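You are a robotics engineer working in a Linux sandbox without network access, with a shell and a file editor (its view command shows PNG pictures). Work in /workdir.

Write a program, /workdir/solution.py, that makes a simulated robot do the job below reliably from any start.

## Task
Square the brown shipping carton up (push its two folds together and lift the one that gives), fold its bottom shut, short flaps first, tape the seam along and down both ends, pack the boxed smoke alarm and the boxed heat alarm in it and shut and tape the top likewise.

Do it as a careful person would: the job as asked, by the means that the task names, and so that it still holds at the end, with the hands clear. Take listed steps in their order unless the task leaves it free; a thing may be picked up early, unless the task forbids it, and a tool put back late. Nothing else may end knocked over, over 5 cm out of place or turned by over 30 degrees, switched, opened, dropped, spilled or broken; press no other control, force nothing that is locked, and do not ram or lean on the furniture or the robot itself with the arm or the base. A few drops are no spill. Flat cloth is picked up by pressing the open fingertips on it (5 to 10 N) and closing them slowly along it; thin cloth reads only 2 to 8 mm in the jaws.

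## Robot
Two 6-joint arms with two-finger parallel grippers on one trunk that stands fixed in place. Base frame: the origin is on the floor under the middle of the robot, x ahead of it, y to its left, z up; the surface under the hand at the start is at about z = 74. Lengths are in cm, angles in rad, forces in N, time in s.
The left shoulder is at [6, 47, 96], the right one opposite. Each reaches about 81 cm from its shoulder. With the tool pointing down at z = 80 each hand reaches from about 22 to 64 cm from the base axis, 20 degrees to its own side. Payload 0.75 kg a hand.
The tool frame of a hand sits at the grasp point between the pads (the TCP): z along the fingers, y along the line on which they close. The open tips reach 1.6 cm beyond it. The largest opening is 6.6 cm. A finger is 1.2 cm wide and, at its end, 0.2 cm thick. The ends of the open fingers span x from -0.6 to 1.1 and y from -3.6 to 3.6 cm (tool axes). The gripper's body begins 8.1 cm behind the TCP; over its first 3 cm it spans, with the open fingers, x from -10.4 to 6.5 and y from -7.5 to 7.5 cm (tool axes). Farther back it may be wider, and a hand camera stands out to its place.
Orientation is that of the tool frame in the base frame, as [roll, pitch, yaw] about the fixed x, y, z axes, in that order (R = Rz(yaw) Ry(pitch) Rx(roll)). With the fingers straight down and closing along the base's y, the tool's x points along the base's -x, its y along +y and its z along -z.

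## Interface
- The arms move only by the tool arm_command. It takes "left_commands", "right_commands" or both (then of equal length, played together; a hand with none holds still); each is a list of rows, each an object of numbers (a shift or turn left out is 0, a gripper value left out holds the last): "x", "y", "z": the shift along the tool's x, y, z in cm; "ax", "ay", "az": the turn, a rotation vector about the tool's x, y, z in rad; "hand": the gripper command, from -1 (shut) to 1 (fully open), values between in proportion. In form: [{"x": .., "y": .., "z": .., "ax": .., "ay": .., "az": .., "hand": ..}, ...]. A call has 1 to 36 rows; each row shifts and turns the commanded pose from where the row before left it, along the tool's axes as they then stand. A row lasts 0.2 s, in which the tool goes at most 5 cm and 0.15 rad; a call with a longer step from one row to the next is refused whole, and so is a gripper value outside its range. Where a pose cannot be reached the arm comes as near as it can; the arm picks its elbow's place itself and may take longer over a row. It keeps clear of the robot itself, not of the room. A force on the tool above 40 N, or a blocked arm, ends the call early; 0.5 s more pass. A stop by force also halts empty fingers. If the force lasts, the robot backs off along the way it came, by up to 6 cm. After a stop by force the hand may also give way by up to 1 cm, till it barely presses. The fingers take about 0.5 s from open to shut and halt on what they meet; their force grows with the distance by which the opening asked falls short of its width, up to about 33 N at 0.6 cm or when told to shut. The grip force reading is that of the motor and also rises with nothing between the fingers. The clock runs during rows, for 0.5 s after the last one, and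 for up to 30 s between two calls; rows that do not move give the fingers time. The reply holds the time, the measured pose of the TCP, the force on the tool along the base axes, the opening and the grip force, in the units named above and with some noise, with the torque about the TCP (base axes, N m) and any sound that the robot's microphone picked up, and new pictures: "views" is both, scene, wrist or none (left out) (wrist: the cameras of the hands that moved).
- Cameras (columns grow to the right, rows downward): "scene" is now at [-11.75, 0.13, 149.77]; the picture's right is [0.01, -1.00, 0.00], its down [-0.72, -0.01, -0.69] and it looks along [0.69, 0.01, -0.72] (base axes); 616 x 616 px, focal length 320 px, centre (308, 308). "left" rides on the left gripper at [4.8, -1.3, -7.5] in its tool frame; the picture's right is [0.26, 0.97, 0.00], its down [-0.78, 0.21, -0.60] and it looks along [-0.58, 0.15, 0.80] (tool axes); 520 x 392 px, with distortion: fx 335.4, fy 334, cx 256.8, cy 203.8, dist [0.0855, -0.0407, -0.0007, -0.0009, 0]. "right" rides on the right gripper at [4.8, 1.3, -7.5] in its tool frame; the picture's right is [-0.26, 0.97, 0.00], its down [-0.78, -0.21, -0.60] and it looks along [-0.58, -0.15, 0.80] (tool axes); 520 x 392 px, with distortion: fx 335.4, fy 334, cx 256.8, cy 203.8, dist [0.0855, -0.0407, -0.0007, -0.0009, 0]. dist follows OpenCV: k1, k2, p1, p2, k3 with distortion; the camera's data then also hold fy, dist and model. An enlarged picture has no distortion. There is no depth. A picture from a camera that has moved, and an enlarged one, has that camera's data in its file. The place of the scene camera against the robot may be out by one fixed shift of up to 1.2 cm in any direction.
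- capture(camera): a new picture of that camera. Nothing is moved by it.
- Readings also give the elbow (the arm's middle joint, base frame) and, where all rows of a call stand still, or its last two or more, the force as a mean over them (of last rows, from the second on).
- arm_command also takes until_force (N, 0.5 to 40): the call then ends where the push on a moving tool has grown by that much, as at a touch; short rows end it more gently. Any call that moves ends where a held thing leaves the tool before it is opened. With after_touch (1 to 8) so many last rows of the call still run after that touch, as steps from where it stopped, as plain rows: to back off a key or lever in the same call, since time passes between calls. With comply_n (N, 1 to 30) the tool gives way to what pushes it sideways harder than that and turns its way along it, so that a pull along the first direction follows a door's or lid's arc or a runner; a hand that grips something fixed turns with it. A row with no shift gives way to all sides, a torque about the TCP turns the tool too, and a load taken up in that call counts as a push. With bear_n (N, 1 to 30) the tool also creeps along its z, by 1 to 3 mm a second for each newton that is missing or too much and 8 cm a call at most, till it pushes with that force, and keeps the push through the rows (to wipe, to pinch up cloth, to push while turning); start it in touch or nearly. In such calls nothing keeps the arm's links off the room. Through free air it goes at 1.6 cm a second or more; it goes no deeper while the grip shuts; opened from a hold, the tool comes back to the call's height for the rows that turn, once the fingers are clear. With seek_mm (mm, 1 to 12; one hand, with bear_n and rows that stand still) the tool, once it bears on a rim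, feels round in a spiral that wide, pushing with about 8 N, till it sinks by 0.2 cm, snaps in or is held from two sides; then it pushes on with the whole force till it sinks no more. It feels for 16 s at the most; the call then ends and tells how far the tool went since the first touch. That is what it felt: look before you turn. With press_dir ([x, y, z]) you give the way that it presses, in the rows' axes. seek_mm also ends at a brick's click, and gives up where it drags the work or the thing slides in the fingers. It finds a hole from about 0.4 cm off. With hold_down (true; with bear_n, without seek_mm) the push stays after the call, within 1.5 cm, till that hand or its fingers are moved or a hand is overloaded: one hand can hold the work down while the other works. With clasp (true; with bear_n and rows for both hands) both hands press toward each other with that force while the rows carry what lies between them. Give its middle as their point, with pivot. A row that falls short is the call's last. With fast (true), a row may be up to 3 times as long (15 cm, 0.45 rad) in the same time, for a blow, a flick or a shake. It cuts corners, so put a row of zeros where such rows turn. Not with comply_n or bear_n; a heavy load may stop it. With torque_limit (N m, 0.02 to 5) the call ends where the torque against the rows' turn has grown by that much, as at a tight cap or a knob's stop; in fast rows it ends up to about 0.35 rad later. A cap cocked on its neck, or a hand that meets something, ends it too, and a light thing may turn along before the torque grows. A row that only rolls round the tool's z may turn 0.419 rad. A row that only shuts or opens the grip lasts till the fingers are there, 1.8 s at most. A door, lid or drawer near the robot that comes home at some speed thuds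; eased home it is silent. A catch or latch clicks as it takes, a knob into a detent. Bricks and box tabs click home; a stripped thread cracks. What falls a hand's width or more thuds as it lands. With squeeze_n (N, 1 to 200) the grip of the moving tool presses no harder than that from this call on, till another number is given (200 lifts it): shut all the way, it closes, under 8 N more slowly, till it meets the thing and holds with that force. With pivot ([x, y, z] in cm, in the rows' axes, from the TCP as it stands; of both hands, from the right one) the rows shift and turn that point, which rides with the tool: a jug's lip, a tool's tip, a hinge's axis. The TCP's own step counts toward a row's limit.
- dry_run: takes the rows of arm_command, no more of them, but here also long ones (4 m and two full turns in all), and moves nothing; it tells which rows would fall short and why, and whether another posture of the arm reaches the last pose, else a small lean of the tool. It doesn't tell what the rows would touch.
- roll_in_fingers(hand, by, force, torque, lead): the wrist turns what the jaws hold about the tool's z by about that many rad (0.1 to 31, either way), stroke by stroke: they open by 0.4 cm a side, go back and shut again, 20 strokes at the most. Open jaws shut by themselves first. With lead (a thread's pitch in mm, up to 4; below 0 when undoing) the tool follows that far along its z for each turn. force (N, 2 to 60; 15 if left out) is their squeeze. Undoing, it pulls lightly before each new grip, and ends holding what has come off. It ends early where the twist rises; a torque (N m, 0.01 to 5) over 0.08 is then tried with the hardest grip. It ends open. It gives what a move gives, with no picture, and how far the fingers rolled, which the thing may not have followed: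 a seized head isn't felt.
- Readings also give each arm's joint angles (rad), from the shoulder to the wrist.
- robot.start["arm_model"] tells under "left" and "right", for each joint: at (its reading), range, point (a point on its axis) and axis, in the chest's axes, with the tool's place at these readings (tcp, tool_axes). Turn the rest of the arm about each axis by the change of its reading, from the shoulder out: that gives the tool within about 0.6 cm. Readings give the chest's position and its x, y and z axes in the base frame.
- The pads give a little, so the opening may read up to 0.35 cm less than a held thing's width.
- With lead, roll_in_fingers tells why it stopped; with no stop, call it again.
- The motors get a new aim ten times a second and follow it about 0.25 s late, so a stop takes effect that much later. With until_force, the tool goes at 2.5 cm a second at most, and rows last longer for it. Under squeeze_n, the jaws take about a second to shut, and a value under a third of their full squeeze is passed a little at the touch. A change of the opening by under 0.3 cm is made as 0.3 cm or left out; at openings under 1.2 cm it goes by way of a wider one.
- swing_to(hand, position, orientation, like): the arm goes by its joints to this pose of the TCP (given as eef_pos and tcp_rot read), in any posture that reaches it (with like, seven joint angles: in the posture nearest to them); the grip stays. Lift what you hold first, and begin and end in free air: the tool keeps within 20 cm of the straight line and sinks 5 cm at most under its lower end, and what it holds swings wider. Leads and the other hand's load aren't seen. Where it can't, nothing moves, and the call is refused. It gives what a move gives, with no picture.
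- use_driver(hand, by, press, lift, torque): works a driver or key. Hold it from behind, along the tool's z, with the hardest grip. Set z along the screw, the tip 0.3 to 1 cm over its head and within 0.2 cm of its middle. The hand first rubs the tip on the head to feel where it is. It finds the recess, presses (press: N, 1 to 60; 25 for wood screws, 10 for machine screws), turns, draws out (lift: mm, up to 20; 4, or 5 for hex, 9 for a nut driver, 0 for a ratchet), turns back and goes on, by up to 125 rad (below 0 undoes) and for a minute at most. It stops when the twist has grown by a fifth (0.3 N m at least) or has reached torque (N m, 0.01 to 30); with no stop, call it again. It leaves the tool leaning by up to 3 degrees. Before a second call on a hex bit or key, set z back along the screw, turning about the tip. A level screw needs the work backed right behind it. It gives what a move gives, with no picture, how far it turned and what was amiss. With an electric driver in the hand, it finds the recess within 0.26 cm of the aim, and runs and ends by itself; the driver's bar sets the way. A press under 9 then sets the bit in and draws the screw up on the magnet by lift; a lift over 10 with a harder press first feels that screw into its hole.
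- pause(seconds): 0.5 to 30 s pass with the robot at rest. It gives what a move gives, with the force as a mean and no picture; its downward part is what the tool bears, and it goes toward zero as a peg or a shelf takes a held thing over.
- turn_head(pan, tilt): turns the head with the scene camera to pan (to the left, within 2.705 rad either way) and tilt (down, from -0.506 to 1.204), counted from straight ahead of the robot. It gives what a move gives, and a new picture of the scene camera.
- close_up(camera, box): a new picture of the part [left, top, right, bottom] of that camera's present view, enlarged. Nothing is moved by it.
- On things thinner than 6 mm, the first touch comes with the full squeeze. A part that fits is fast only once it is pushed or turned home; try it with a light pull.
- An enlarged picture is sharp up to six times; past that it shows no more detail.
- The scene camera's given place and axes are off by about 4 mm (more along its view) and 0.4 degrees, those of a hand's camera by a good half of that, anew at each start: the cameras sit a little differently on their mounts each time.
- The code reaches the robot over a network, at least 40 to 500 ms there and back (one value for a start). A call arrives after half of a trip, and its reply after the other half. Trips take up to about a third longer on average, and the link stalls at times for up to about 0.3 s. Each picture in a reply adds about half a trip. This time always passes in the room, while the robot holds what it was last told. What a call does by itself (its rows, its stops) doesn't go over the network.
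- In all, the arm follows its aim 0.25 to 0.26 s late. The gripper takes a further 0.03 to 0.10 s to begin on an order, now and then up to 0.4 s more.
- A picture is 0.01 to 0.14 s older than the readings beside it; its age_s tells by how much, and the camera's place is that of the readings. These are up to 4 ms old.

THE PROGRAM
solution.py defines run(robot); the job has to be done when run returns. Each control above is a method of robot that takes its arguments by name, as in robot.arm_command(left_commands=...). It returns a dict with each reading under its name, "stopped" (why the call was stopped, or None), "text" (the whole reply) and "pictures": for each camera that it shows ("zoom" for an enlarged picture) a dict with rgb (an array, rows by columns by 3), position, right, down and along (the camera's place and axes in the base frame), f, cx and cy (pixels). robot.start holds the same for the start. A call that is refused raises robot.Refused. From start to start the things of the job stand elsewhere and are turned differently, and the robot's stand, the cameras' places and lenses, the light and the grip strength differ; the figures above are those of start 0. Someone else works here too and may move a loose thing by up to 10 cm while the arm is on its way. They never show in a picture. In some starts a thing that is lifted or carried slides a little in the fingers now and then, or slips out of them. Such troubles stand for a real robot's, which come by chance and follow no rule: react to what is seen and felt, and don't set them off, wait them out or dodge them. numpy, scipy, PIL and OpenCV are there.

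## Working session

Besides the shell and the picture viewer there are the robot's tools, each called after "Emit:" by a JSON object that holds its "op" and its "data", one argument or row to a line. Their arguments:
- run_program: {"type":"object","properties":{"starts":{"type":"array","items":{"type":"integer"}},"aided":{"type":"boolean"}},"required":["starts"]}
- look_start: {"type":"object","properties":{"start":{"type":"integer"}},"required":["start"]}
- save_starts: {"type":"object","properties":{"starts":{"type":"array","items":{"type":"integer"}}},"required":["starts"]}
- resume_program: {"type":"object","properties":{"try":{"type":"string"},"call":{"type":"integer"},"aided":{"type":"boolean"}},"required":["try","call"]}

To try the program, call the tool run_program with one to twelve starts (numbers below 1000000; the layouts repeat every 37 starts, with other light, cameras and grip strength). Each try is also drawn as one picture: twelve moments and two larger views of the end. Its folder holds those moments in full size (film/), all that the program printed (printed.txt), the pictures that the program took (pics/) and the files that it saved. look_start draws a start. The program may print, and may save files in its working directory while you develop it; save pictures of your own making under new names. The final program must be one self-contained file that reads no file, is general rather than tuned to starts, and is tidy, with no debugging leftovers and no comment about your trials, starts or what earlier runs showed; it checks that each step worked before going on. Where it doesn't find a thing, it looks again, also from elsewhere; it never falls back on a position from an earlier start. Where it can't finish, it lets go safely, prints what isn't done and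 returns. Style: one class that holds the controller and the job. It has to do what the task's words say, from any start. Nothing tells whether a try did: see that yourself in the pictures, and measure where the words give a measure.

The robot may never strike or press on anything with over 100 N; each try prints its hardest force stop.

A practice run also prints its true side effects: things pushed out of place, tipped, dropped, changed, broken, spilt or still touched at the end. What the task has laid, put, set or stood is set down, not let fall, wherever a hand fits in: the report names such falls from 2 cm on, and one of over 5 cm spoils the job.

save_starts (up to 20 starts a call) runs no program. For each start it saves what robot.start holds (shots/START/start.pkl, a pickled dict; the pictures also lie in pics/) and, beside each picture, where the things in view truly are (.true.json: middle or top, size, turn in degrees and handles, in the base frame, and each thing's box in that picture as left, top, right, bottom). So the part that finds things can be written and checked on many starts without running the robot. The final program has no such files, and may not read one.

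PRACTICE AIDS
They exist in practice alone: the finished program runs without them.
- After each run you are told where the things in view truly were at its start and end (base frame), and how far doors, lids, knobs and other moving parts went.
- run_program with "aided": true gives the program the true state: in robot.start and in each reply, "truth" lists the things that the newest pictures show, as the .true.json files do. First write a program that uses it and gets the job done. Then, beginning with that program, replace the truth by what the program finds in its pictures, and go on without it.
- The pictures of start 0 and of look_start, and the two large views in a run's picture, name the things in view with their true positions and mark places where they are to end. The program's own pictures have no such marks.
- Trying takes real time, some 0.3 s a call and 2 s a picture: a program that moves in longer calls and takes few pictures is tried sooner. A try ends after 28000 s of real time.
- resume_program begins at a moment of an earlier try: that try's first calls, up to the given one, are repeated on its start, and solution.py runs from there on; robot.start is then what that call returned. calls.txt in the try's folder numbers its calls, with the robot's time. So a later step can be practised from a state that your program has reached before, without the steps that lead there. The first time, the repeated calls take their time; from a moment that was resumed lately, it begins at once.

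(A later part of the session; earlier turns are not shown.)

Emit:
{"op": "run_program", "data": {
  "starts": [37,38,39,40,41,42,43,44,45,46,47,48],
  "aided": true
}}

```text
start 37: the program ran to its end; ended at 823 s after 425 calls; force stops 0; side effects: shipper back bottom is still touched; shipper front bottom is still touched; sh gun is still touched; sh smoke is still touched; sh heat is still touched; picture: runs/121_start37/film.png
truly, at the start (base frame, cm): boxed smoke alarm middle [31.4, 16.4, 79.2], turned 143.0 degrees; brown shipping carton inside top [33.3, -10.5, 82.8], turned -90.0 degrees; boxed heat alarm middle [49.1, 19.3, 79.2], turned 123.0 degrees; brown shipping carton left bottom flap middle [28.8, -7.0, 74.9], turned to 0.0 degrees (shut 90.0, open 0.0); brown shipping carton front bottom flap middle [28.4, -10.5, 74.2], turned to 0.0 degrees (shut 90.0, open 0.0); brown shipping carton left wall middle [39.0, -7.0, 74.9], turned to 2.0 degrees (shut 90.0, open 0.0); brown shipping carton back bottom flap middle [28.4, -27.5, 75.2], turned to 0.0 degrees (shut 90.0, open 0.0); brown shipping carton back wall middle [39.0, -27.5, 75.2], turned to 178.0 degrees (shut 90.0, open 0.0); brown shipping carton left top flap middle [49.2, -7.0, 74.9], turned to 0.0 degrees (shut 90.0, open 0.0); brown shipping carton front top flap middle [49.6, -10.5, 74.2], turned to 0.0 degrees (shut 90.0, open 0.0); brown shipping carton back top flap middle [49.6, -27.5, 75.2], turned to 0.0 degrees (shut 90.0, open 0.0)
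truly, at the end (base frame, cm): brown shipping carton middle [31.9, -21.0, 88.9], turned -41.0 degrees; boxed smoke alarm middle [-6.4, -2.4, 88.5], turned 87.0 degrees; brown shipping carton inside top [37.6, -14.5, 94.6], turned -41.0 degrees; boxed heat alarm middle [6.8, -2.8, 88.5], turned 88.0 degrees; brown shipping carton left bottom flap middle [31.7, -9.3, 94.8], turned to 89.7 degrees (shut 90.0, open 0.0); red tape gun middle [41.6, -43.3, 102.2], turned 154.0 degrees; brown shipping carton front bottom flap middle [34.7, -17.8, 95.2], turned to 90.0 degrees (shut 90.0, open 0.0); brown shipping carton left wall middle [28.4, -6.5, 88.9], turned to 89.9 degrees (shut 90.0, open 0.0); brown shipping carton back bottom flap middle [40.5, -11.2, 95.3], turned to 89.1 degrees (shut 90.0, open 0.0); brown shipping carton back wall middle [43.3, -7.9, 88.9], turned to 90.1 degrees (shut 90.0, open 0.0); brown shipping carton right bottom flap middle [43.6, -19.7, 94.8], turned to 89.7 degrees (shut 90.0, open 0.0); brown shipping carton left top flap middle [28.4, -6.5, 78.6], turned to 0.0 degrees (shut 90.0, open 0.0); brown shipping carton right wall middle [46.8, -22.5, 88.9], turned to 89.9 degrees (shut 90.0, open 0.0); brown shipping carton front top flap middle [32.0, -21.0, 78.3], turned to 0.8 degrees (shut 90.0, open 0.0); brown shipping carton right top flap middle [46.8, -22.5, 78.7], turned to 0.0 degrees (shut 90.0, open 0.0)
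truly, parts that move: brown shipping carton left bottom flap turns from 90 (shut) to 0 (open) degrees: 0 at the start, 0 to 100.5 on the way, 89.7 at the end; brown shipping carton front bottom flap turns from 90 (shut) to 0 (open) degrees: 0 at the start, -4.1 to 90.3 on the way, 90 at the end; brown shipping carton left wall turns from 90 (shut) to 0 (open) degrees: 2 at the start, 2 to 134.4 on the way, 89.9 at the end; brown shipping carton back bottom flap turns from 90 (shut) to 0 (open) degrees: 0 at the start, -7.1 to 90 on the way, 89.1 at the end; brown shipping carton back wall turns from 90 (shut) to 0 (open) degrees: 178 at the start, 45.6 to 178 on the way, 90.1 at the end; brown shipping carton left top flap turns from 90 (shut) to 0 (open) degrees: 0 at the start, 0 to 0 on the way, 0 at the end; brown shipping carton front top flap turns from 90 (shut) to 0 (open) degrees: 0 at the start, -0.8 to 2 on the way, 0.8 at the end; brown shipping carton back top flap turns from 90 (shut) to 0 (open) degrees: 0 at the start, -0.5 to 3 on the way, 0.9 at the end
40 retry park_boxes a thing slipped out of the fingers  |  [39.  -7.  74.9] [ 39.  -27.5  75.2] wall 2 B 0 -0 0 0 T 0 - 0 0
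48 fallen smoke alarm (42.5 18.0 74.0|106) -0.08 0.65  
242 retry tape the tape gun has slid in the fingers  | (37.7 -14.6 88.9|49) wall 90 B 90 90 90 89 T 0 - 1 1 gun x -20.4 tilt 88
285 retry tape the tape gun has slid in the fingers  | (37.0 -13.9 88.9|49) wall 90 B 90 90 90 89 T 0 - 1 1 gun x -20.0 tilt 88
335 retry tape the tape gun has slid in the fingers  | (37.6 -14.3 88.9|49) wall 90 B 90 90 90 89 T 0 - 0 2 gun x -18.7 tilt 92
373 retry tape the tape gun has slid in the fingers  | (36.9 -13.7 88.9|49) wall 90 B 90 90 90 89 T 0 - 1 1 gun x -19.8 tilt 87
FAILED Trouble('the tape gun has slid in the fingers') ['<lambda>:1602', 'persist:735', 'tape:1555', 'lay_tape:1529', 'measure_gun:1457']
425 failed  | (37.6 -14.4 88.9|49) wall 90 B 90 90 90 89 T 0 - 1 1 gun x -19.3 tilt 89

start 38: the program ran to its end; ended at 1027 s after 476 calls; force stops 0; side effects: none; picture: runs/121_start38/film.png
truly, at the start (base frame, cm): brown shipping carton middle [47.3, -5.0, 74.2], turned -95.0 degrees; boxed smoke alarm middle [50.3, 18.6, 79.2], turned -113.0 degrees; brown shipping carton inside top [41.6, -4.5, 82.8], turned -95.0 degrees; boxed heat alarm middle [39.5, 30.4, 79.2], turned -177.0 degrees; brown shipping carton front bottom flap middle [36.7, -4.1, 74.2], turned to 0.0 degrees (shut 90.0, open 0.0); brown shipping carton left bottom flap middle [37.4, -0.6, 74.9], turned to 0.0 degrees (shut 90.0, open 0.0); brown shipping carton back bottom flap middle [35.2, -21.0, 75.2], turned to 0.0 degrees (shut 90.0, open 0.0); brown shipping carton left wall middle [47.6, -1.5, 74.9], turned to 2.0 degrees (shut 90.0, open 0.0); brown shipping carton back wall middle [45.8, -21.9, 75.2], turned to 178.0 degrees (shut 90.0, open 0.0); brown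 shipping carton left top flap middle [57.8, -2.5, 74.9], turned to 0.0 degrees (shut 90.0, open 0.0); brown shipping carton front top flap middle [57.9, -6.0, 74.2], turned to 0.0 degrees (shut 90.0, open 0.0); brown shipping carton back top flap middle [56.4, -22.9, 75.2], turned to 0.0 degrees (shut 90.0, open 0.0)
truly, at the end (base frame, cm): brown shipping carton middle [43.1, -8.2, 80.5], turned -43.0 degrees; boxed smoke alarm middle [33.4, -10.3, 79.9], turned 139.0 degrees; boxed heat alarm middle [41.6, -18.1, 79.9], turned -41.0 degrees; brown shipping carton back top flap middle [34.2, -17.8, 86.8], turned to 90.1 degrees (shut 90.0, open 0.0); brown shipping carton right top flap middle [42.9, -19.9, 86.4], turned to 90.0 degrees (shut 90.0, open 0.0); brown shipping carton back wall middle [31.2, -20.9, 80.5], turned to 90.2 degrees (shut 90.0, open 0.0); brown shipping carton right wall middle [46.0, -22.9, 80.5], turned to 89.8 degrees (shut 90.0, open 0.0); brown shipping carton front top flap middle [40.1, -11.4, 86.8], turned to 90.3 degrees (shut 90.0, open 0.0); brown shipping carton left top flap middle [31.4, -9.2, 86.4], turned to 90.0 degrees (shut 90.0, open 0.0); red tape gun middle [48.3, -43.1, 76.9], turned 11.0 degrees
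truly, parts that move: brown shipping carton front bottom flap turns from 90 (shut) to 0 (open) degrees: 0 at the start, -2.1 to 90.3 on the way, 90 at the end; brown shipping carton left bottom flap turns from 90 (shut) to 0 (open) degrees: 0 at the start, 0 to 106.1 on the way, 89.7 at the end; brown shipping carton back bottom flap turns from 90 (shut) to 0 (open) degrees: 0 at the start, -3.7 to 90.3 on the way, 90 at the end; brown shipping carton left wall turns from 90 (shut) to 0 (open) degrees: 2 at the start, 2 to 135 on the way, 89.8 at the end; brown shipping carton back wall turns from 90 (shut) to 0 (open) degrees: 178 at the start, 45 to 178 on the way, 90.2 at the end; brown shipping carton left top flap turns from 90 (shut) to 0 (open) degrees: 0 at the start, -0.1 to 98 on the way, 90 at the end; brown shipping carton front top flap turns from 90 (shut) to 0 (open) degrees: 0 at the start, -6.9 to 90.3 on the way, 90.3 at the end; brown shipping carton back top flap turns from 90 (shut) to 0 (open) degrees: 0 at the start, -6.7 to 90.3 on the way, 90.1 at the end
476 end  | (37.1 -14.5 80.5|47) wall - B - - - 90 T 90 90 90 90

start 39: the program ran to its end; ended at 845 s after 443 calls; force stops 0; side effects: shipper back bottom is still touched; shipper front bottom is still touched; sh gun is still touched; sh smoke is still touched; sh heat is still touched; picture: runs/121_start39/film.png
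truly, at the start (base frame, cm): boxed smoke alarm middle [37.1, 12.1, 79.2], turned 104.0 degrees; brown shipping carton inside top [35.3, -12.4, 82.8], turned -94.0 degrees; boxed heat alarm middle [48.4, 7.0, 79.2], turned 112.0 degrees; brown shipping carton front bottom flap middle [30.4, -12.1, 74.2], turned to 0.0 degrees (shut 90.0, open 0.0); brown shipping carton left bottom flap middle [31.0, -8.6, 74.9], turned to 0.0 degrees (shut 90.0, open 0.0); brown shipping carton back bottom flap middle [29.1, -29.0, 75.2], turned to 0.0 degrees (shut 90.0, open 0.0); brown shipping carton left wall middle [41.2, -9.4, 74.9], turned to 2.0 degrees (shut 90.0, open 0.0); brown shipping carton back wall middle [39.7, -29.8, 75.2], turned to 178.0 degrees (shut 90.0, open 0.0); brown shipping carton left top flap middle [51.5, -10.1, 74.9], turned to 0.0 degrees (shut 90.0, open 0.0); brown shipping carton front top flap middle [51.6, -13.6, 74.2], turned to 0.0 degrees (shut 90.0, open 0.0); brown shipping carton back top flap middle [50.3, -30.6, 75.2], turned to 0.0 degrees (shut 90.0, open 0.0)
truly, at the end (base frame, cm): brown shipping carton middle [31.4, -21.3, 88.9], turned -41.0 degrees; boxed smoke alarm middle [-6.6, -2.8, 88.5], turned 90.0 degrees; boxed heat alarm middle [6.5, -2.8, 88.5], turned 89.0 degrees; brown shipping carton left bottom flap middle [31.1, -9.6, 94.8], turned to 90.0 degrees (shut 90.0, open 0.0); red tape gun middle [40.8, -43.4, 102.2], turned 136.0 degrees; brown shipping carton front bottom flap middle [34.2, -18.0, 95.2], turned to 90.3 degrees (shut 90.0, open 0.0); brown shipping carton back bottom flap middle [40.0, -11.5, 95.2], turned to 90.3 degrees (shut 90.0, open 0.0); brown shipping carton left wall middle [27.9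, -6.8, 88.9], turned to 89.5 degrees (shut 90.0, open 0.0); brown shipping carton back wall middle [42.8, -8.2, 88.9], turned to 90.5 degrees (shut 90.0, open 0.0); brown shipping carton right bottom flap middle [43.1, -19.9, 94.8], turned to 90.0 degrees (shut 90.0, open 0.0); brown shipping carton left top flap middle [27.9, -6.8, 78.6], turned to 0.0 degrees (shut 90.0, open 0.0); brown shipping carton right wall middle [46.4, -22.7, 88.9], turned to 89.5 degrees (shut 90.0, open 0.0); brown shipping carton front top flap middle [31.4, -21.3, 78.3], turned to 0.9 degrees (shut 90.0, open 0.0); brown shipping carton right top flap middle [46.3, -22.7, 78.7], turned to 0.0 degrees (shut 90.0, open 0.0); carton leaflet middle [73.4, -24.6, 87.3], turned -106.0 degrees
truly, parts that move: brown shipping carton front bottom flap turns from 90 (shut) to 0 (open) degrees: 0 at the start, -2.8 to 90.3 on the way, 90.3 at the end; brown shipping carton left bottom flap turns from 90 (shut) to 0 (open) degrees: 0 at the start, 0 to 102.2 on the way, 90 at the end; brown shipping carton back bottom flap turns from 90 (shut) to 0 (open) degrees: 0 at the start, -7.6 to 90.3 on the way, 90.3 at the end; brown shipping carton left wall turns from 90 (shut) to 0 (open) degrees: 2 at the start, 2 to 135 on the way, 89.5 at the end; brown shipping carton back wall turns from 90 (shut) to 0 (open) degrees: 178 at the start, 45 to 178 on the way, 90.5 at the end; brown shipping carton left top flap turns from 90 (shut) to 0 (open) degrees: 0 at the start, 0 to 0 on the way, 0 at the end; brown shipping carton front top flap turns from 90 (shut) to 0 (open) degrees: 0 at the start, -0.2 to 2.9 on the way, 0.9 at the end; brown shipping carton back top flap turns from 90 (shut) to 0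 (open) degrees: 0 at the start, -0.6 to 3.9 on the way, 1.1 at the end
126 retry square_up the carton did not open  |  [36.2 -0.5 74.9] [ 37.8 -20.9  75.2] wall 2 B 0 - 0 0 T 0 - 0 0
262 retry tape the tape gun has slid in the fingers  | (37.0 -14.8 88.9|48) wall 90 B 90 90 90 90 T 0 - 1 1 gun x -19.4 tilt 89
302 retry tape the tape gun has slid in the fingers  | (36.1 -13.7 88.9|48) wall 90 B 90 90 90 90 T 0 - 1 1 gun x -19.2 tilt 90
352 retry tape the tape gun has slid in the fingers  | (37.0 -14.8 88.9|49) wall 90 B 90 90 90 90 T 0 - 1 1 gun x -19.4 tilt 89
394 retry tape the tape gun has slid in the fingers  | (35.9 -14.0 88.9|48) wall 90 B 90 90 90 90 T 0 - 1 1 gun x -19.1 tilt 88
FAILED Trouble('the tape gun has slid in the fingers') ['<lambda>:1602', 'persist:735', 'tape:1555', 'lay_tape:1529', 'measure_gun:1457']
443 failed  | (37.1 -14.8 88.9|49) wall 90 B 90 90 90 90 T 0 - 1 1 gun x -19.4 tilt 90

start 40: the program ran to its end; ended at 830 s after 456 calls; force stops 0; side effects: none; picture: runs/121_start40/film.png
truly, at the start (base frame, cm): brown shipping carton middle [39.5, -11.6, 74.2], turned -80.0 degrees; boxed smoke alarm middle [28.8, 9.6, 79.2], turned -124.0 degrees; brown shipping carton inside top [33.9, -12.7, 82.8], turned -80.0 degrees; boxed heat alarm middle [42.1, 13.9, 79.2], turned -58.0 degrees; brown shipping carton left wall middle [38.9, -8.2, 74.9], turned to 2.0 degrees (shut 90.0, open 0.0); brown shipping carton left bottom flap middle [28.8, -10.0, 74.9], turned to 0.0 degrees (shut 90.0, open 0.0); brown shipping carton left top flap middle [49.0, -6.3, 74.9], turned to 0.0 degrees (shut 90.0, open 0.0); brown shipping carton front bottom flap middle [29.1, -13.6, 74.2], turned to 0.0 degrees (shut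 90.0, open 0.0); brown shipping carton back bottom flap middle [32.2, -30.3, 75.2], turned to 0.0 degrees (shut 90.0, open 0.0); brown shipping carton back wall middle [42.6, -28.3, 75.2], turned to 178.0 degrees (shut 90.0, open 0.0); brown shipping carton front top flap middle [50.0, -9.7, 74.2], turned to 0.0 degrees (shut 90.0, open 0.0); brown shipping carton back top flap middle [53.1, -26.4, 75.2], turned to 0.0 degrees (shut 90.0, open 0.0); carton leaflet middle [69.8, -7.0, 87.3], turned -77.0 degrees
truly, at the end (base frame, cm): brown shipping carton middle [43.2, -8.6, 80.5], turned -43.0 degrees; boxed smoke alarm middle [41.1, -18.5, 79.9], turned 136.0 degrees; boxed heat alarm middle [33.3, -10.7, 79.9], turned -44.0 degrees; brown shipping carton back top flap middle [34.4, -18.2, 86.8], turned to 90.2 degrees (shut 90.0, open 0.0); brown shipping carton right top flap middle [43.0, -20.3, 86.4], turned to 90.0 degrees (shut 90.0, open 0.0); brown shipping carton back wall middle [31.4, -21.3, 80.5], turned to 90.3 degrees (shut 90.0, open 0.0); brown shipping carton right wall middle [46.2, -23.3, 80.5], turned to 89.7 degrees (shut 90.0, open 0.0); brown shipping carton front top flap middle [40.3, -11.7, 86.8], turned to 90.3 degrees (shut 90.0, open 0.0); brown shipping carton left top flap middle [31.6, -9.6, 86.4], turned to 90.0 degrees (shut 90.0, open 0.0); red tape gun middle [43.6, -53.7, 76.9], turned 4.0 degrees
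truly, parts that move: brown shipping carton left wall turns from 90 (shut) to 0 (open) degrees: 2 at the start, 2 to 135 on the way, 89.7 at the end; brown shipping carton left bottom flap turns from 90 (shut) to 0 (open) degrees: 0 at the start, 0 to 106.8 on the way, 89.7 at the end; brown shipping carton left top flap turns from 90 (shut) to 0 (open) degrees: 0 at the start, 0 to 97.9 on the way, 90 at the end; brown shipping carton front bottom flap turns from 90 (shut) to 0 (open) degrees: 0 at the start, -3.3 to 90.3 on the way, 90 at the end; brown shipping carton back bottom flap turns from 90 (shut) to 0 (open) degrees: 0 at the start, -5.5 to 90.3 on the way, 90 at the end; brown shipping carton back wall turns from 90 (shut) to 0 (open) degrees: 178 at the start, 45 to 178 on the way, 90.3 at the end; brown shipping carton front top flap turns from 90 (shut) to 0 (open) degrees: 0 at the start, -9 to 90.3 on the way, 90.3 at the end; brown shipping carton back top flap turns from 90 (shut) to 0 (open) degrees: 0 at the start, -6.3 to 90.3 on the way, 90.2 at the end
456 end  | (37.3 -14.9 80.5|47) wall - B - - - 90 T 90 90 90 90

start 41: the program ran to its end; ended at 927 s after 513 calls; force stops 0; side effects: none; picture: runs/121_start41/film.png
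truly, at the start (base frame, cm): brown shipping carton middle [44.0, -15.5, 74.2], turned -90.0 degrees; boxed smoke alarm middle [33.6, 9.0, 79.2], turned 22.0 degrees; brown shipping carton inside top [38.3, -15.5, 82.8], turned -90.0 degrees; boxed heat alarm middle [51.7, 17.3, 79.2], turned 48.0 degrees; brown shipping carton left bottom flap middle [33.8, -12.0, 74.9], turned to 0.0 degrees (shut 90.0, open 0.0); brown shipping carton front bottom flap middle [33.4, -15.5, 74.2], turned to 0.0 degrees (shut 90.0, open 0.0); brown shipping carton left wall middle [44.0, -12.0, 74.9], turned to 2.0 degrees (shut 90.0, open 0.0); brown shipping carton back bottom flap middle [33.4, -32.5, 75.2], turned to 0.0 degrees (shut 90.0, open 0.0); brown shipping carton back wall middle [44.0, -32.5, 75.2], turned to 178.0 degrees (shut 90.0, open 0.0); brown shipping carton left top flap middle [54.2, -12.0, 74.9], turned to 0.0 degrees (shut 90.0, open 0.0); brown shipping carton front top flap middle [54.6, -15.5, 74.2], turned to 0.0 degrees (shut 90.0, open 0.0)
truly, at the end (base frame, cm): brown shipping carton middle [43.7, -8.0, 80.5], turned -44.0 degrees; brown shipping carton back top flap middle [34.8, -17.5, 86.8], turned to 90.1 degrees (shut 90.0, open 0.0); brown shipping carton right top flap middle [43.4, -19.8, 86.4], turned to 90.0 degrees (shut 90.0, open 0.0); brown shipping carton back wall middle [31.8, -20.7, 80.5], turned to 90.8 degrees (shut 90.0, open 0.0); brown shipping carton right wall middle [46.6, -22.8, 80.5], turned to 89.2 degrees (shut 90.0, open 0.0); brown shipping carton front top flap middle [40.7, -11.1, 86.8], turned to 90.3 degrees (shut 90.0, open 0.0); brown shipping carton left top flap middle [32.1, -8.8, 86.4], turned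 to 90.0 degrees (shut 90.0, open 0.0); red tape gun middle [48.0, -58.4, 76.9], turned 7.0 degrees
truly, parts that move: brown shipping carton left bottom flap turns from 90 (shut) to 0 (open) degrees: 0 at the start, -0.2 to 100.8 on the way, 89.7 at the end; brown shipping carton front bottom flap turns from 90 (shut) to 0 (open) degrees: 0 at the start, -3.9 to 90.3 on the way, 90 at the end; brown shipping carton left wall turns from 90 (shut) to 0 (open) degrees: 2 at the start, 2 to 135 on the way, 89.2 at the end; brown shipping carton back bottom flap turns from 90 (shut) to 0 (open) degrees: 0 at the start, -1.6 to 90.3 on the way, 90 at the end; brown shipping carton back wall turns from 90 (shut) to 0 (open) degrees: 178 at the start, 45 to 178 on the way, 90.8 at the end; brown shipping carton left top flap turns from 90 (shut) to 0 (open) degrees: 0 at the start, 0 to 97.9 on the way, 90 at the end; brown shipping carton front top flap turns from 90 (shut) to 0 (open) degrees: 0 at the start, -5.2 to 90.3 on the way, 90.3 at the end; brown shipping carton back top flap turns from 90 (shut) to 0 (open) degrees: 0 at the start, -7.6 to 90.3 on the way, 90.1 at the end
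222 retry tape the tape gun has slid in the fingers  | (37.6 -14.3 88.9|47) wall 89 B 90 90 90 90 T 0 - 2 0 gun x -13.9 tilt 97
513 end  | (37.8 -14.3 80.5|46) wall - B - - - 90 T 90 90 90 90

start 42: the program ran to its end; ended at 838 s after 473 calls; force stops 0; side effects: none; picture: runs/121_start42/film.png
truly, at the start (base frame, cm): brown shipping carton middle [34.3, -24.0, 74.2], turned -62.0 degrees; boxed smoke alarm middle [30.8, 4.6, 79.2], turned 70.0 degrees; brown shipping carton inside top [29.3, -26.7, 82.8], turned -62.0 degrees; boxed heat alarm middle [48.6, 4.4, 79.2], turned 162.0 degrees; brown shipping carton back wall middle [42.3, -39.0, 75.2], turned to 178.0 degrees (shut 90.0, open 0.0); brown shipping carton back bottom flap middle [32.9, -44.0, 75.2], turned to 0.0 degrees (shut 90.0, open 0.0); brown shipping carton front bottom flap middle [24.9, -29.0, 74.2], turned to 0.0 degrees (shut 90.0, open 0.0); brown shipping carton left wall middle [32.7, -20.9, 74.9], turned to 2.0 degrees (shut 90.0, open 0.0); brown shipping carton left bottom flap middle [23.6, -25.7, 74.9], turned to 0.0 degrees (shut 90.0, open 0.0); brown shipping carton back top flap middle [51.7, -34.1, 75.2], turned to -0.0 degrees (shut 90.0, open 0.0); brown shipping carton left top flap middle [41.7, -16.1, 74.9], turned to 0.0 degrees (shut 90.0, open 0.0); brown shipping carton front top flap middle [43.7, -19.0, 74.2], turned to 0.0 degrees (shut 90.0, open 0.0); red tape gun middle [42.4, -63.8, 76.9], turned 5.0 degrees; carton leaflet middle [72.3, -32.0, 87.3], turned -100.0 degrees
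truly, at the end (base frame, cm): brown shipping carton middle [43.8, -8.5, 80.5], turned -43.0 degrees; boxed smoke alarm middle [41.6, -18.2, 79.9], turned -43.0 degrees; brown shipping carton inside top [37.9, -14.9, 74.8], turned -43.0 degrees; boxed heat alarm middle [33.7, -10.7, 79.9], turned -44.0 degrees; brown shipping carton back top flap middle [34.9, -18.1, 86.8], turned to 90.2 degrees (shut 90.0, open 0.0); brown shipping carton right top flap middle [43.7, -20.3, 86.4], turned to 90.0 degrees (shut 90.0, open 0.0); brown shipping carton back wall middle [32.0, -21.3, 80.5], turned to 90.3 degrees (shut 90.0, open 0.0); brown shipping carton right wall middle [46.8, -23.2, 80.5], turned to 89.7 degrees (shut 90.0, open 0.0); brown shipping carton front top flap middle [40.8, -11.7, 86.8], turned to 90.3 degrees (shut 90.0, open 0.0); brown shipping carton left top flap middle [32.1, -9.6, 86.4], turned to 90.0 degrees (shut 90.0, open 0.0)
truly, parts that move: brown shipping carton back wall turns from 90 (shut) to 0 (open) degrees: 178 at the start, 45 to 178 on the way, 90.3 at the end; brown shipping carton back bottom flap turns from 90 (shut) to 0 (open) degrees: 0 at the start, -4.3 to 90.3 on the way, 90 at the end; brown shipping carton front bottom flap turns from 90 (shut) to 0 (open) degrees: 0 at the start, -1.6 to 90.3 on the way, 90 at the end; brown shipping carton left wall turns from 90 (shut) to 0 (open) degrees: 2 at the start, 2 to 135 on the way, 89.7 at the end; brown shipping carton left bottom flap turns from 90 (shut) to 0 (open) degrees: 0 at the start, 0 to 100.7 on the way, 89.8 at the end; brown shipping carton back top flap turns from 90 (shut) to 0 (open) degrees: -0 at the start, -6.8 to 90.3 on the way, 90.2 at the end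; brown shipping carton left top flap turns from 90 (shut) to 0 (open) degrees: 0 at the start, 0 to 97.9 on the way, 90 at the end; brown shipping carton front top flap turns from 90 (shut) to 0 (open) degrees: 0 at the start, -8.6 to 90.3 on the way, 90.3 at the end
473 end  | (37.9 -14.9 80.5|47) wall - B - - - 90 T 90 90 90 90

start 43: the program ran to its end; ended at 1104 s after 581 calls; force stops 0; side effects: none; picture: runs/121_start43/film.png
truly, at the start (base frame, cm): brown shipping carton middle [36.6, -9.8, 74.2], turned -82.0 degrees; boxed smoke alarm middle [34.6, 13.0, 79.2], turned -4.0 degrees; brown shipping carton inside top [30.9, -10.6, 82.8], turned -82.0 degrees; boxed heat alarm middle [49.8, 16.8, 79.2], turned -153.0 degrees; brown shipping carton left wall middle [36.1, -6.4, 74.9], turned to 2.0 degrees (shut 90.0, open 0.0); brown shipping carton left bottom flap middle [25.9, -7.8, 74.9], turned to 0.0 degrees (shut 90.0, open 0.0); brown shipping carton front bottom flap middle [26.0, -11.3, 74.2], turned to 0.0 degrees (shut 90.0, open 0.0); brown shipping carton left top flap middle [46.2, -4.9, 74.9], turned to 0.0 degrees (shut 90.0, open 0.0); brown shipping carton back bottom flap middle [28.4, -28.2, 75.2], turned to 0.0 degrees (shut 90.0, open 0.0); brown shipping carton front top flap middle [47.1, -8.3, 74.2], turned to 0.0 degrees (shut 90.0, open 0.0); brown shipping carton back wall middle [39.0, -26.7, 75.2], turned to 178.0 degrees (shut 90.0, open 0.0); brown shipping carton back top flap middle [49.5, -25.1, 75.2], turned to 0.0 degrees (shut 90.0, open 0.0)
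truly, at the end (base frame, cm): brown shipping carton middle [43.0, -7.8, 80.5], turned -38.0 degrees; boxed smoke alarm middle [41.8, -17.8, 79.9], turned -37.0 degrees; boxed heat alarm middle [32.4, -10.6, 79.9], turned -38.0 degrees; brown shipping carton back top flap middle [35.0, -18.1, 86.8], turned to 89.9 degrees (shut 90.0, open 0.0); brown shipping carton right top flap middle [43.9, -19.5, 86.4], turned to 89.7 degrees (shut 90.0, open 0.0); brown shipping carton back wall middle [32.3, -21.5, 80.5], turned to 90.2 degrees (shut 90.0, open 0.0); brown shipping carton left top flap middle [31.5, -9.8, 86.4], turned to 89.7 degrees (shut 90.0, open 0.0); brown shipping carton front top flap middle [40.3, -11.2, 86.8], turned to 90.0 degrees (shut 90.0, open 0.0); brown shipping carton right wall middle [47.3, -22.2, 80.5], turned to 89.8 degrees (shut 90.0, open 0.0); red tape gun middle [38.5, -60.3, 76.7], turned 69.0 degrees
truly, parts that move: brown shipping carton left wall turns from 90 (shut) to 0 (open) degrees: 2 at the start, 2 to 135 on the way, 89.8 at the end; brown shipping carton left bottom flap turns from 90 (shut) to 0 (open) degrees: 0 at the start, 0 to 92.7 on the way, 89.7 at the end; brown shipping carton front bottom flap turns from 90 (shut) to 0 (open) degrees: 0 at the start, -6.5 to 90.3 on the way, 90 at the end; brown shipping carton left top flap turns from 90 (shut) to 0 (open) degrees: 0 at the start, 0 to 96.6 on the way, 89.7 at the end; brown shipping carton back bottom flap turns from 90 (shut) to 0 (open) degrees: 0 at the start, -3.4 to 90.3 on the way, 90 at the end; brown shipping carton front top flap turns from 90 (shut) to 0 (open) degrees: 0 at the start, -8.4 to 90 on the way, 90 at the end; brown shipping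 carton back wall turns from 90 (shut) to 0 (open) degrees: 178 at the start, 45 to 178 on the way, 90.2 at the end; brown shipping carton back top flap turns from 90 (shut) to 0 (open) degrees: 0 at the start, -8.7 to 90.3 on the way, 89.9 at the end
457 retry tape the roller left its track  | (37.3 -14.6 80.5|51) wall 90 B 90 - 90 90 T 90 90 90 90 gun x 0.1 tilt 88
  HEARD 533 heard: thud
534 retry tape a thing slipped out of the fingers thud | (37.6 -14.7 80.5|52) wall - B - - - 90 T - 90 - 90
553 retry tape the tape gun was not found  | (37.6 -14.7 80.5|52) wall - B - - - 90 T 90 90 90 90
567 retry tape the tape gun was not found  | (37.6 -14.7 80.5|52) wall - B - - - 90 T 90 90 90 90
FAILED Trouble('the tape gun was not found') ['<lambda>:1606', 'persist:735', 'tape:1564', 'tidy_gun:1569', 'find_gun:871', 'find:839']
581 failed  | (37.6 -14.7 80.5|52) wall - B - - - 90 T 90 90 90 90

start 44: the program ran to its end; ended at 843 s after 475 calls; force stops 0; side effects: none; picture: runs/121_start44/film.png
truly, at the start (base frame, cm): brown shipping carton middle [46.4, -9.3, 74.2], turned -88.0 degrees; boxed smoke alarm middle [32.0, 12.8, 79.2], turned -106.0 degrees; brown shipping carton inside top [40.7, -9.5, 82.8], turned -88.0 degrees; boxed heat alarm middle [59.5, 14.0, 79.2], turned -62.0 degrees; brown shipping carton left bottom flap middle [36.0, -6.2, 74.9], turned to 0.0 degrees (shut 90.0, open 0.0); brown shipping carton front bottom flap middle [35.8, -9.7, 74.2], turned to 0.0 degrees (shut 90.0, open 0.0); brown shipping carton left wall middle [46.3, -5.8, 74.9], turned to 2.0 degrees (shut 90.0, open 0.0); brown shipping carton back bottom flap middle [36.5, -26.7, 75.2], turned to 0.0 degrees (shut 90.0, open 0.0); brown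 shipping carton back wall middle [47.1, -26.3, 75.2], turned to 178.0 degrees (shut 90.0, open 0.0); brown shipping carton left top flap middle [56.5, -5.4, 74.9], turned to 0.0 degrees (shut 90.0, open 0.0); brown shipping carton front top flap middle [57.0, -8.9, 74.2], turned to 0.0 degrees (shut 90.0, open 0.0); brown shipping carton back top flap middle [57.7, -25.9, 75.2], turned to 0.0 degrees (shut 90.0, open 0.0)
truly, at the end (base frame, cm): brown shipping carton middle [44.0, -7.6, 80.5], turned -40.0 degrees; boxed smoke alarm middle [42.3, -17.3, 79.9], turned 142.0 degrees; boxed heat alarm middle [34.1, -10.2, 79.9], turned -39.0 degrees; brown shipping carton back top flap middle [35.7, -17.7, 86.8], turned to 90.2 degrees (shut 90.0, open 0.0); brown shipping carton right top flap middle [44.5, -19.3, 86.4], turned to 90.0 degrees (shut 90.0, open 0.0); brown shipping carton back wall middle [32.9, -21.0, 80.5], turned to 90.1 degrees (shut 90.0, open 0.0); brown shipping carton left top flap middle [32.4, -9.3, 86.4], turned to 90.0 degrees (shut 90.0, open 0.0); brown shipping carton front top flap middle [41.2, -10.9, 86.8], turned to 90.2 degrees (shut 90.0, open 0.0); brown shipping carton right wall middle [47.8, -22.1, 80.5], turned to 89.9 degrees (shut 90.0, open 0.0); red tape gun middle [48.5, -48.7, 76.9], turned 5.0 degrees
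truly, parts that move: brown shipping carton left bottom flap turns from 90 (shut) to 0 (open) degrees: 0 at the start, 0 to 101.5 on the way, 89.7 at the end; brown shipping carton front bottom flap turns from 90 (shut) to 0 (open) degrees: 0 at the start, -4.3 to 90.3 on the way, 90 at the end; brown shipping carton left wall turns from 90 (shut) to 0 (open) degrees: 2 at the start, 2 to 135 on the way, 89.9 at the end; brown shipping carton back bottom flap turns from 90 (shut) to 0 (open) degrees: 0 at the start, -3.8 to 90.3 on the way, 90 at the end; brown shipping carton back wall turns from 90 (shut) to 0 (open) degrees: 178 at the start, 45 to 178 on the way, 90.1 at the end; brown shipping carton left top flap turns from 90 (shut) to 0 (open) degrees: 0 at the start, 0 to 97.9 on the way, 90 at the end; brown shipping carton front top flap turns from 90 (shut) to 0 (open) degrees: 0 at the start, -8.2 to 90.3 on the way, 90.2 at the end; brown shipping carton back top flap turns from 90 (shut) to 0 (open) degrees: 0 at the start, -8.1 to 90.3 on the way, 90.2 at the end
475 end  | (38.5 -14.3 80.5|50) wall - B - - - 90 T 90 90 90 90

start 45: the program ran to its end; ended at 714 s after 397 calls; force stops 0; side effects: shipper back bottom is still touched; shipper front bottom is still touched; sh gun is still touched; sh smoke is still touched; sh heat is still touched; sh gun does not stay where it was left; picture: runs/121_start45/film.png
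truly, at the start (base frame, cm): brown shipping carton middle [43.1, -10.9, 74.2], turned -87.0 degrees; boxed smoke alarm middle [37.8, 15.8, 79.2], turned 49.0 degrees; brown shipping carton inside top [37.4, -11.1, 82.8], turned -87.0 degrees; boxed heat alarm middle [59.3, 13.3, 79.2], turned 152.0 degrees; brown shipping carton left bottom flap middle [32.7, -7.9, 74.9], turned to 0.0 degrees (shut 90.0, open 0.0); brown shipping carton front bottom flap middle [32.5, -11.4, 74.2], turned to 0.0 degrees (shut 90.0, open 0.0); brown shipping carton back bottom flap middle [33.4, -28.4, 75.2], turned to 0.0 degrees (shut 90.0, open 0.0); brown shipping carton left wall middle [42.9, -7.4, 74.9], turned to 2.0 degrees (shut 90.0, open 0.0); brown shipping carton back wall middle [44.0, -27.8, 75.2], turned to 178.0 degrees (shut 90.0, open 0.0); brown shipping carton left top flap middle [53.2, -6.8, 74.9], turned to 0.0 degrees (shut 90.0, open 0.0); brown shipping carton front top flap middle [53.7, -10.3, 74.2], turned to 0.0 degrees (shut 90.0, open 0.0); brown shipping carton back top flap middle [54.6, -27.3, 75.2], turned to 0.0 degrees (shut 90.0, open 0.0); carton leaflet middle [71.0, -19.4, 87.3], turned -94.0 degrees
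truly, at the end (base frame, cm): brown shipping carton middle [32.4, -20.9, 88.9], turned -40.0 degrees; boxed smoke alarm middle [-5.9, -4.0, 88.5], turned -92.0 degrees; boxed heat alarm middle [7.0, -3.7, 88.5], turned 89.0 degrees; brown shipping carton left bottom flap middle [31.9, -9.2, 94.8], turned to 89.7 degrees (shut 90.0, open 0.0); red tape gun middle [56.8, -29.8, 104.8], turned 82.0 degrees; brown shipping carton front bottom flap middle [35.1, -17.6, 95.2], turned to 90.0 degrees (shut 90.0, open 0.0); brown shipping carton back bottom flap middle [40.8, -10.9, 95.3], turned to 89.4 degrees (shut 90.0, open 0.0); brown shipping carton left wall middle [28.6, -6.4, 88.9], turned to 89.8 degrees (shut 90.0, open 0.0); brown shipping carton back wall middle [43.5, -7.6, 88.9], turned to 90.2 degrees (shut 90.0, open 0.0); brown shipping carton right bottom flap middle [44.0, -19.3, 94.8], turned to 89.7 degrees (shut 90.0, open 0.0); brown shipping carton left top flap middle [28.6, -6.4, 78.6], turned to 0.0 degrees (shut 90.0, open 0.0); brown shipping carton front top flap middle [32.4, -20.9, 78.3], turned to 0.6 degrees (shut 90.0, open 0.0); carton leaflet middle [71.0, -19.4, 87.3], turned -94.0 degrees
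truly, parts that move: brown shipping carton left bottom flap turns from 90 (shut) to 0 (open) degrees: 0 at the start, 0 to 99.5 on the way, 89.7 at the end; brown shipping carton front bottom flap turns from 90 (shut) to 0 (open) degrees: 0 at the start, -4.5 to 90.3 on the way, 90 at the end; brown shipping carton back bottom flap turns from 90 (shut) to 0 (open) degrees: 0 at the start, -2.8 to 90 on the way, 89.4 at the end; brown shipping carton left wall turns from 90 (shut) to 0 (open) degrees: 2 at the start, 2 to 135 on the way, 89.8 at the end; brown shipping carton back wall turns from 90 (shut) to 0 (open) degrees: 178 at the start, 45 to 178 on the way, 90.2 at the end; brown shipping carton left top flap turns from 90 (shut) to 0 (open) degrees: 0 at the start, 0 to 0 on the way, 0 at the end; brown shipping carton front top flap turns from 90 (shut) to 0 (open) degrees: 0 at the start, -1 to 2.4 on the way, 0.6 at the end; brown shipping carton back top flap turns from 90 (shut) to 0 (open) degrees: 0 at the start, -1.4 to 2.3 on the way, 1.1 at the end
209 retry tape the right hand ran into something  | (37.9 -14.4 88.9|49) wall 89 B 90 90 90 89 T 0 - 1 1 gun x 0.9 tilt 92
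253 retry tape the right hand ran into something  | (37.5 -14.2 88.9|49) wall 89 B 90 90 90 89 T 0 - 1 1 gun x 1.1 tilt 93
299 retry tape the right hand ran into something  | (37.4 -13.9 88.9|49) wall 89 B 90 90 90 89 T 0 - 1 1 gun x 0.9 tilt 93
344 retry tape the right hand ran into something  | (36.9 -13.4 88.9|47) wall 90 B 90 90 90 89 T 0 - 1 1 gun x 0.9 tilt 92
FAILED Trouble('the right hand ran into something') ['<lambda>:1602', 'persist:735', 'tape:1555', 'lay_tape:1530', 'roll_up:1485', 'settle:586', 'check_arrival:602']
397 failed  | (38.0 -14.2 88.9|50) wall 90 B 90 90 90 89 T 0 - 1 1 gun x 0.5 tilt 91

start 46: the program ran to its end; ended at 906 s after 507 calls; force stops 0; side effects: none; picture: runs/121_start46/film.png
truly, at the start (base frame, cm): brown shipping carton middle [46.1, -9.7, 74.2], turned -98.0 degrees; boxed smoke alarm middle [32.3, 16.8, 79.2], turned -132.0 degrees; brown shipping carton inside top [40.4, -8.9, 82.8], turned -98.0 degrees; boxed heat alarm middle [53.5, 13.1, 79.2], turned -31.0 degrees; brown shipping carton left bottom flap middle [36.4, -4.8, 74.9], turned to 0.0 degrees (shut 90.0, open 0.0); brown shipping carton front bottom flap middle [35.5, -8.2, 74.2], turned to 0.0 degrees (shut 90.0, open 0.0); brown shipping carton back bottom flap middle [33.2, -25.0, 75.2], turned to 0.0 degrees (shut 90.0, open 0.0); brown shipping carton left wall middle [46.6, -6.2, 74.9], turned to 2.0 degrees (shut 90.0, open 0.0); brown shipping carton back wall middle [43.7, -26.5, 75.2], turned to 178.0 degrees (shut 90.0, open 0.0); brown shipping carton left top flap middle [56.7, -7.7, 74.9], turned to 0.0 degrees (shut 90.0, open 0.0)
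truly, at the end (base frame, cm): brown shipping carton middle [42.5, -7.9, 80.5], turned -41.0 degrees; boxed smoke alarm middle [41.0, -18.1, 79.9], turned 138.0 degrees; boxed heat alarm middle [32.4, -10.3, 79.9], turned -39.0 degrees; brown shipping carton back top flap middle [34.2, -18.0, 86.8], turned to 90.2 degrees (shut 90.0, open 0.0); brown shipping carton right top flap middle [42.8, -19.9, 86.4], turned to 90.0 degrees (shut 90.0, open 0.0); brown shipping carton back wall middle [31.4, -21.3, 80.5], turned to 91.5 degrees (shut 90.0, open 0.0); brown shipping carton front top flap middle [39.7, -11.2, 86.8], turned to 90.2 degrees (shut 90.0, open 0.0); brown shipping carton right wall middle [46.1, -22.7, 80.5], turned to 88.5 degrees (shut 90.0, open 0.0); brown shipping carton left top flap middle [31.1, -9.3, 86.4], turned to 90.0 degrees (shut 90.0, open 0.0); red tape gun middle [48.2, -48.3, 76.9], turned 5.0 degrees
truly, parts that move: brown shipping carton left bottom flap turns from 90 (shut) to 0 (open) degrees: 0 at the start, 0 to 99.4 on the way, 89.7 at the end; brown shipping carton front bottom flap turns from 90 (shut) to 0 (open) degrees: 0 at the start, -2.1 to 90.3 on the way, 90 at the end; brown shipping carton back bottom flap turns from 90 (shut) to 0 (open) degrees: 0 at the start, -4.3 to 90.3 on the way, 90 at the end; brown shipping carton left wall turns from 90 (shut) to 0 (open) degrees: 2 at the start, 2 to 133.6 on the way, 88.5 at the end; brown shipping carton back wall turns from 90 (shut) to 0 (open) degrees: 178 at the start, 46.4 to 178 on the way, 91.5 at the end; brown shipping carton left top flap turns from 90 (shut) to 0 (open) degrees: 0 at the start, 0 to 96.5 on the way, 90 at the end; brown shipping carton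 back top flap turns from 90 (shut) to 0 (open) degrees: 0 at the start, -5.8 to 90.3 on the way, 90.2 at the end; brown shipping carton right bottom flap turns from 90 (shut) to 0 (open) degrees: -0 at the start, -0 to 97.8 on the way, 89.7 at the end
507 end  | (37.0 -14.6 80.5|49) wall - B - - - 90 T 90 90 90 90

start 47: the program ran to its end; ended at 903 s after 459 calls; force stops 0; side effects: none; picture: runs/121_start47/film.png
truly, at the start (base frame, cm): boxed smoke alarm middle [45.8, 6.5, 79.2], turned -18.0 degrees; brown shipping carton inside top [35.1, -12.5, 82.8], turned -91.0 degrees; boxed heat alarm middle [57.1, 18.6, 79.2], turned 166.0 degrees; brown shipping carton left bottom flap middle [30.6, -8.9, 74.9], turned to 0.0 degrees (shut 90.0, open 0.0); brown shipping carton front bottom flap middle [30.2, -12.4, 74.2], turned to 0.0 degrees (shut 90.0, open 0.0); brown shipping carton left wall middle [40.9, -9.1, 74.9], turned to 2.0 degrees (shut 90.0, open 0.0); brown shipping carton back bottom flap middle [29.8, -29.4, 75.2], turned to 0.0 degrees (shut 90.0, open 0.0); brown shipping carton back wall middle [40.5, -29.6, 75.2], turned to 178.0 degrees (shut 90.0, open 0.0); brown shipping carton left top flap middle [51.1, -9.3, 74.9], turned to 0.0 degrees (shut 90.0, open 0.0); brown shipping carton front top flap middle [51.4, -12.8, 74.2], turned to 0.0 degrees (shut 90.0, open 0.0); brown shipping carton back top flap middle [51.1, -29.8, 75.2], turned to 0.0 degrees (shut 90.0, open 0.0)
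truly, at the end (base frame, cm): brown shipping carton middle [43.8, -7.6, 80.5], turned -42.0 degrees; brown shipping carton back top flap middle [35.1, -17.4, 86.8], turned to 90.2 degrees (shut 90.0, open 0.0); brown shipping carton right top flap middle [43.8, -19.4, 86.4], turned to 90.0 degrees (shut 90.0, open 0.0); brown shipping carton back wall middle [32.2, -20.6, 80.5], turned to 90.2 degrees (shut 90.0, open 0.0); brown shipping carton right wall middle [47.0, -22.3, 80.5], turned to 89.8 degrees (shut 90.0, open 0.0); brown shipping carton front top flap middle [40.9, -10.8, 86.8], turned to 90.3 degrees (shut 90.0, open 0.0); brown shipping carton left top flap middle [32.1, -8.8, 86.4], turned to 90.0 degrees (shut 90.0, open 0.0); red tape gun middle [48.1, -53.5, 76.9], turned 4.0 degrees
truly, parts that move: brown shipping carton left bottom flap turns from 90 (shut) to 0 (open) degrees: 0 at the start, 0 to 101.4 on the way, 89.7 at the end; brown shipping carton front bottom flap turns from 90 (shut) to 0 (open) degrees: 0 at the start, -3 to 90.3 on the way, 90 at the end; brown shipping carton left wall turns from 90 (shut) to 0 (open) degrees: 2 at the start, 2 to 135 on the way, 89.8 at the end; brown shipping carton back bottom flap turns from 90 (shut) to 0 (open) degrees: 0 at the start, -4.3 to 90.3 on the way, 90 at the end; brown shipping carton back wall turns from 90 (shut) to 0 (open) degrees: 178 at the start, 45 to 178 on the way, 90.2 at the end; brown shipping carton left top flap turns from 90 (shut) to 0 (open) degrees: 0 at the start, 0 to 97.9 on the way, 90 at the end; brown shipping carton front top flap turns from 90 (shut) to 0 (open) degrees: 0 at the start, -9.1 to 90.3 on the way, 90.3 at the end; brown shipping carton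 back top flap turns from 90 (shut) to 0 (open) degrees: 0 at the start, -6.5 to 90.3 on the way, 90.2 at the end
459 end  | (38.0 -14.1 80.5|48) wall - B - - - 90 T 90 90 90 90

start 48: the program ran to its end; ended at 924 s after 515 calls; force stops 0; side effects: none; picture: runs/121_start48/film.png
truly, at the start (base frame, cm): brown shipping carton middle [36.3, -10.9, 74.2], turned -80.0 degrees; boxed smoke alarm middle [34.7, 11.5, 79.2], turned 169.0 degrees; brown shipping carton inside top [30.7, -11.9, 82.8], turned -80.0 degrees; boxed heat alarm middle [53.6, 9.1, 79.2], turned 33.0 degrees; brown shipping carton left bottom flap middle [25.6, -9.2, 74.9], turned to 0.0 degrees (shut 90.0, open 0.0); brown shipping carton front bottom flap middle [25.9, -12.7, 74.2], turned to 0.0 degrees (shut 90.0, open 0.0); brown shipping carton left wall middle [35.7, -7.5, 74.9], turned to 2.0 degrees (shut 90.0, open 0.0); brown shipping carton back bottom flap middle [28.7, -29.5, 75.2], turned to 0.0 degrees (shut 90.0, open 0.0); brown shipping carton back wall middle [39.2, -27.7, 75.2], turned to 178.0 degrees (shut 90.0, open 0.0); brown shipping carton left top flap middle [45.8, -5.7, 74.9], turned to 0.0 degrees (shut 90.0, open 0.0); brown shipping carton front top flap middle [46.8, -9.1, 74.2], turned to 0.0 degrees (shut 90.0, open 0.0); brown shipping carton back top flap middle [49.7, -25.9, 75.2], turned to 0.0 degrees (shut 90.0, open 0.0)
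truly, at the end (base frame, cm): brown shipping carton middle [43.7, -7.1, 80.5], turned -35.0 degrees; boxed smoke alarm middle [42.6, -17.1, 79.9], turned 148.0 degrees; boxed heat alarm middle [33.6, -10.8, 79.9], turned -35.0 degrees; brown shipping carton back top flap middle [36.2, -17.8, 86.8], turned to 90.2 degrees (shut 90.0, open 0.0); brown shipping carton right top flap middle [45.1, -18.8, 86.4], turned to 90.0 degrees (shut 90.0, open 0.0); brown shipping carton back wall middle [33.7, -21.4, 80.5], turned to 90.2 degrees (shut 90.0, open 0.0); brown shipping carton left top flap middle [32.2, -9.7, 86.4], turned to 90.0 degrees (shut 90.0, open 0.0); brown shipping carton front top flap middle [41.2, -10.7, 86.8], turned to 90.2 degrees (shut 90.0, open 0.0); brown shipping carton right wall middle [48.6, -21.3, 80.5], turned to 89.8 degrees (shut 90.0, open 0.0); red tape gun middle [48.1, -54.0, 76.9], turned 4.0 degrees
truly, parts that move: brown shipping carton left bottom flap turns from 90 (shut) to 0 (open) degrees: 0 at the start, 0 to 97.7 on the way, 89.7 at the end; brown shipping carton front bottom flap turns from 90 (shut) to 0 (open) degrees: 0 at the start, -6.2 to 90.1 on the way, 90 at the end; brown shipping carton left wall turns from 90 (shut) to 0 (open) degrees: 2 at the start, 2 to 135 on the way, 89.8 at the end; brown shipping carton back bottom flap turns from 90 (shut) to 0 (open) degrees: 0 at the start, -4 to 90.1 on the way, 90 at the end; brown shipping carton back wall turns from 90 (shut) to 0 (open) degrees: 178 at the start, 45 to 178 on the way, 90.2 at the end; brown shipping carton left top flap turns from 90 (shut) to 0 (open) degrees: 0 at the start, 0 to 97.8 on the way, 90 at the end; brown shipping carton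 front top flap turns from 90 (shut) to 0 (open) degrees: 0 at the start, -9.6 to 90.3 on the way, 90.2 at the end; brown shipping carton back top flap turns from 90 (shut) to 0 (open) degrees: 0 at the start, -8.5 to 90.3 on the way, 90.2 at the end
428 retry tape a thing slipped out of the fingers  | (38.0 -14.4 80.5|51) wall 90 B 90 - 90 90 T 90 90 88 89
515 end  | (38.7 -14.2 80.5|55) wall - B - - - 90 T 90 90 90 90
```

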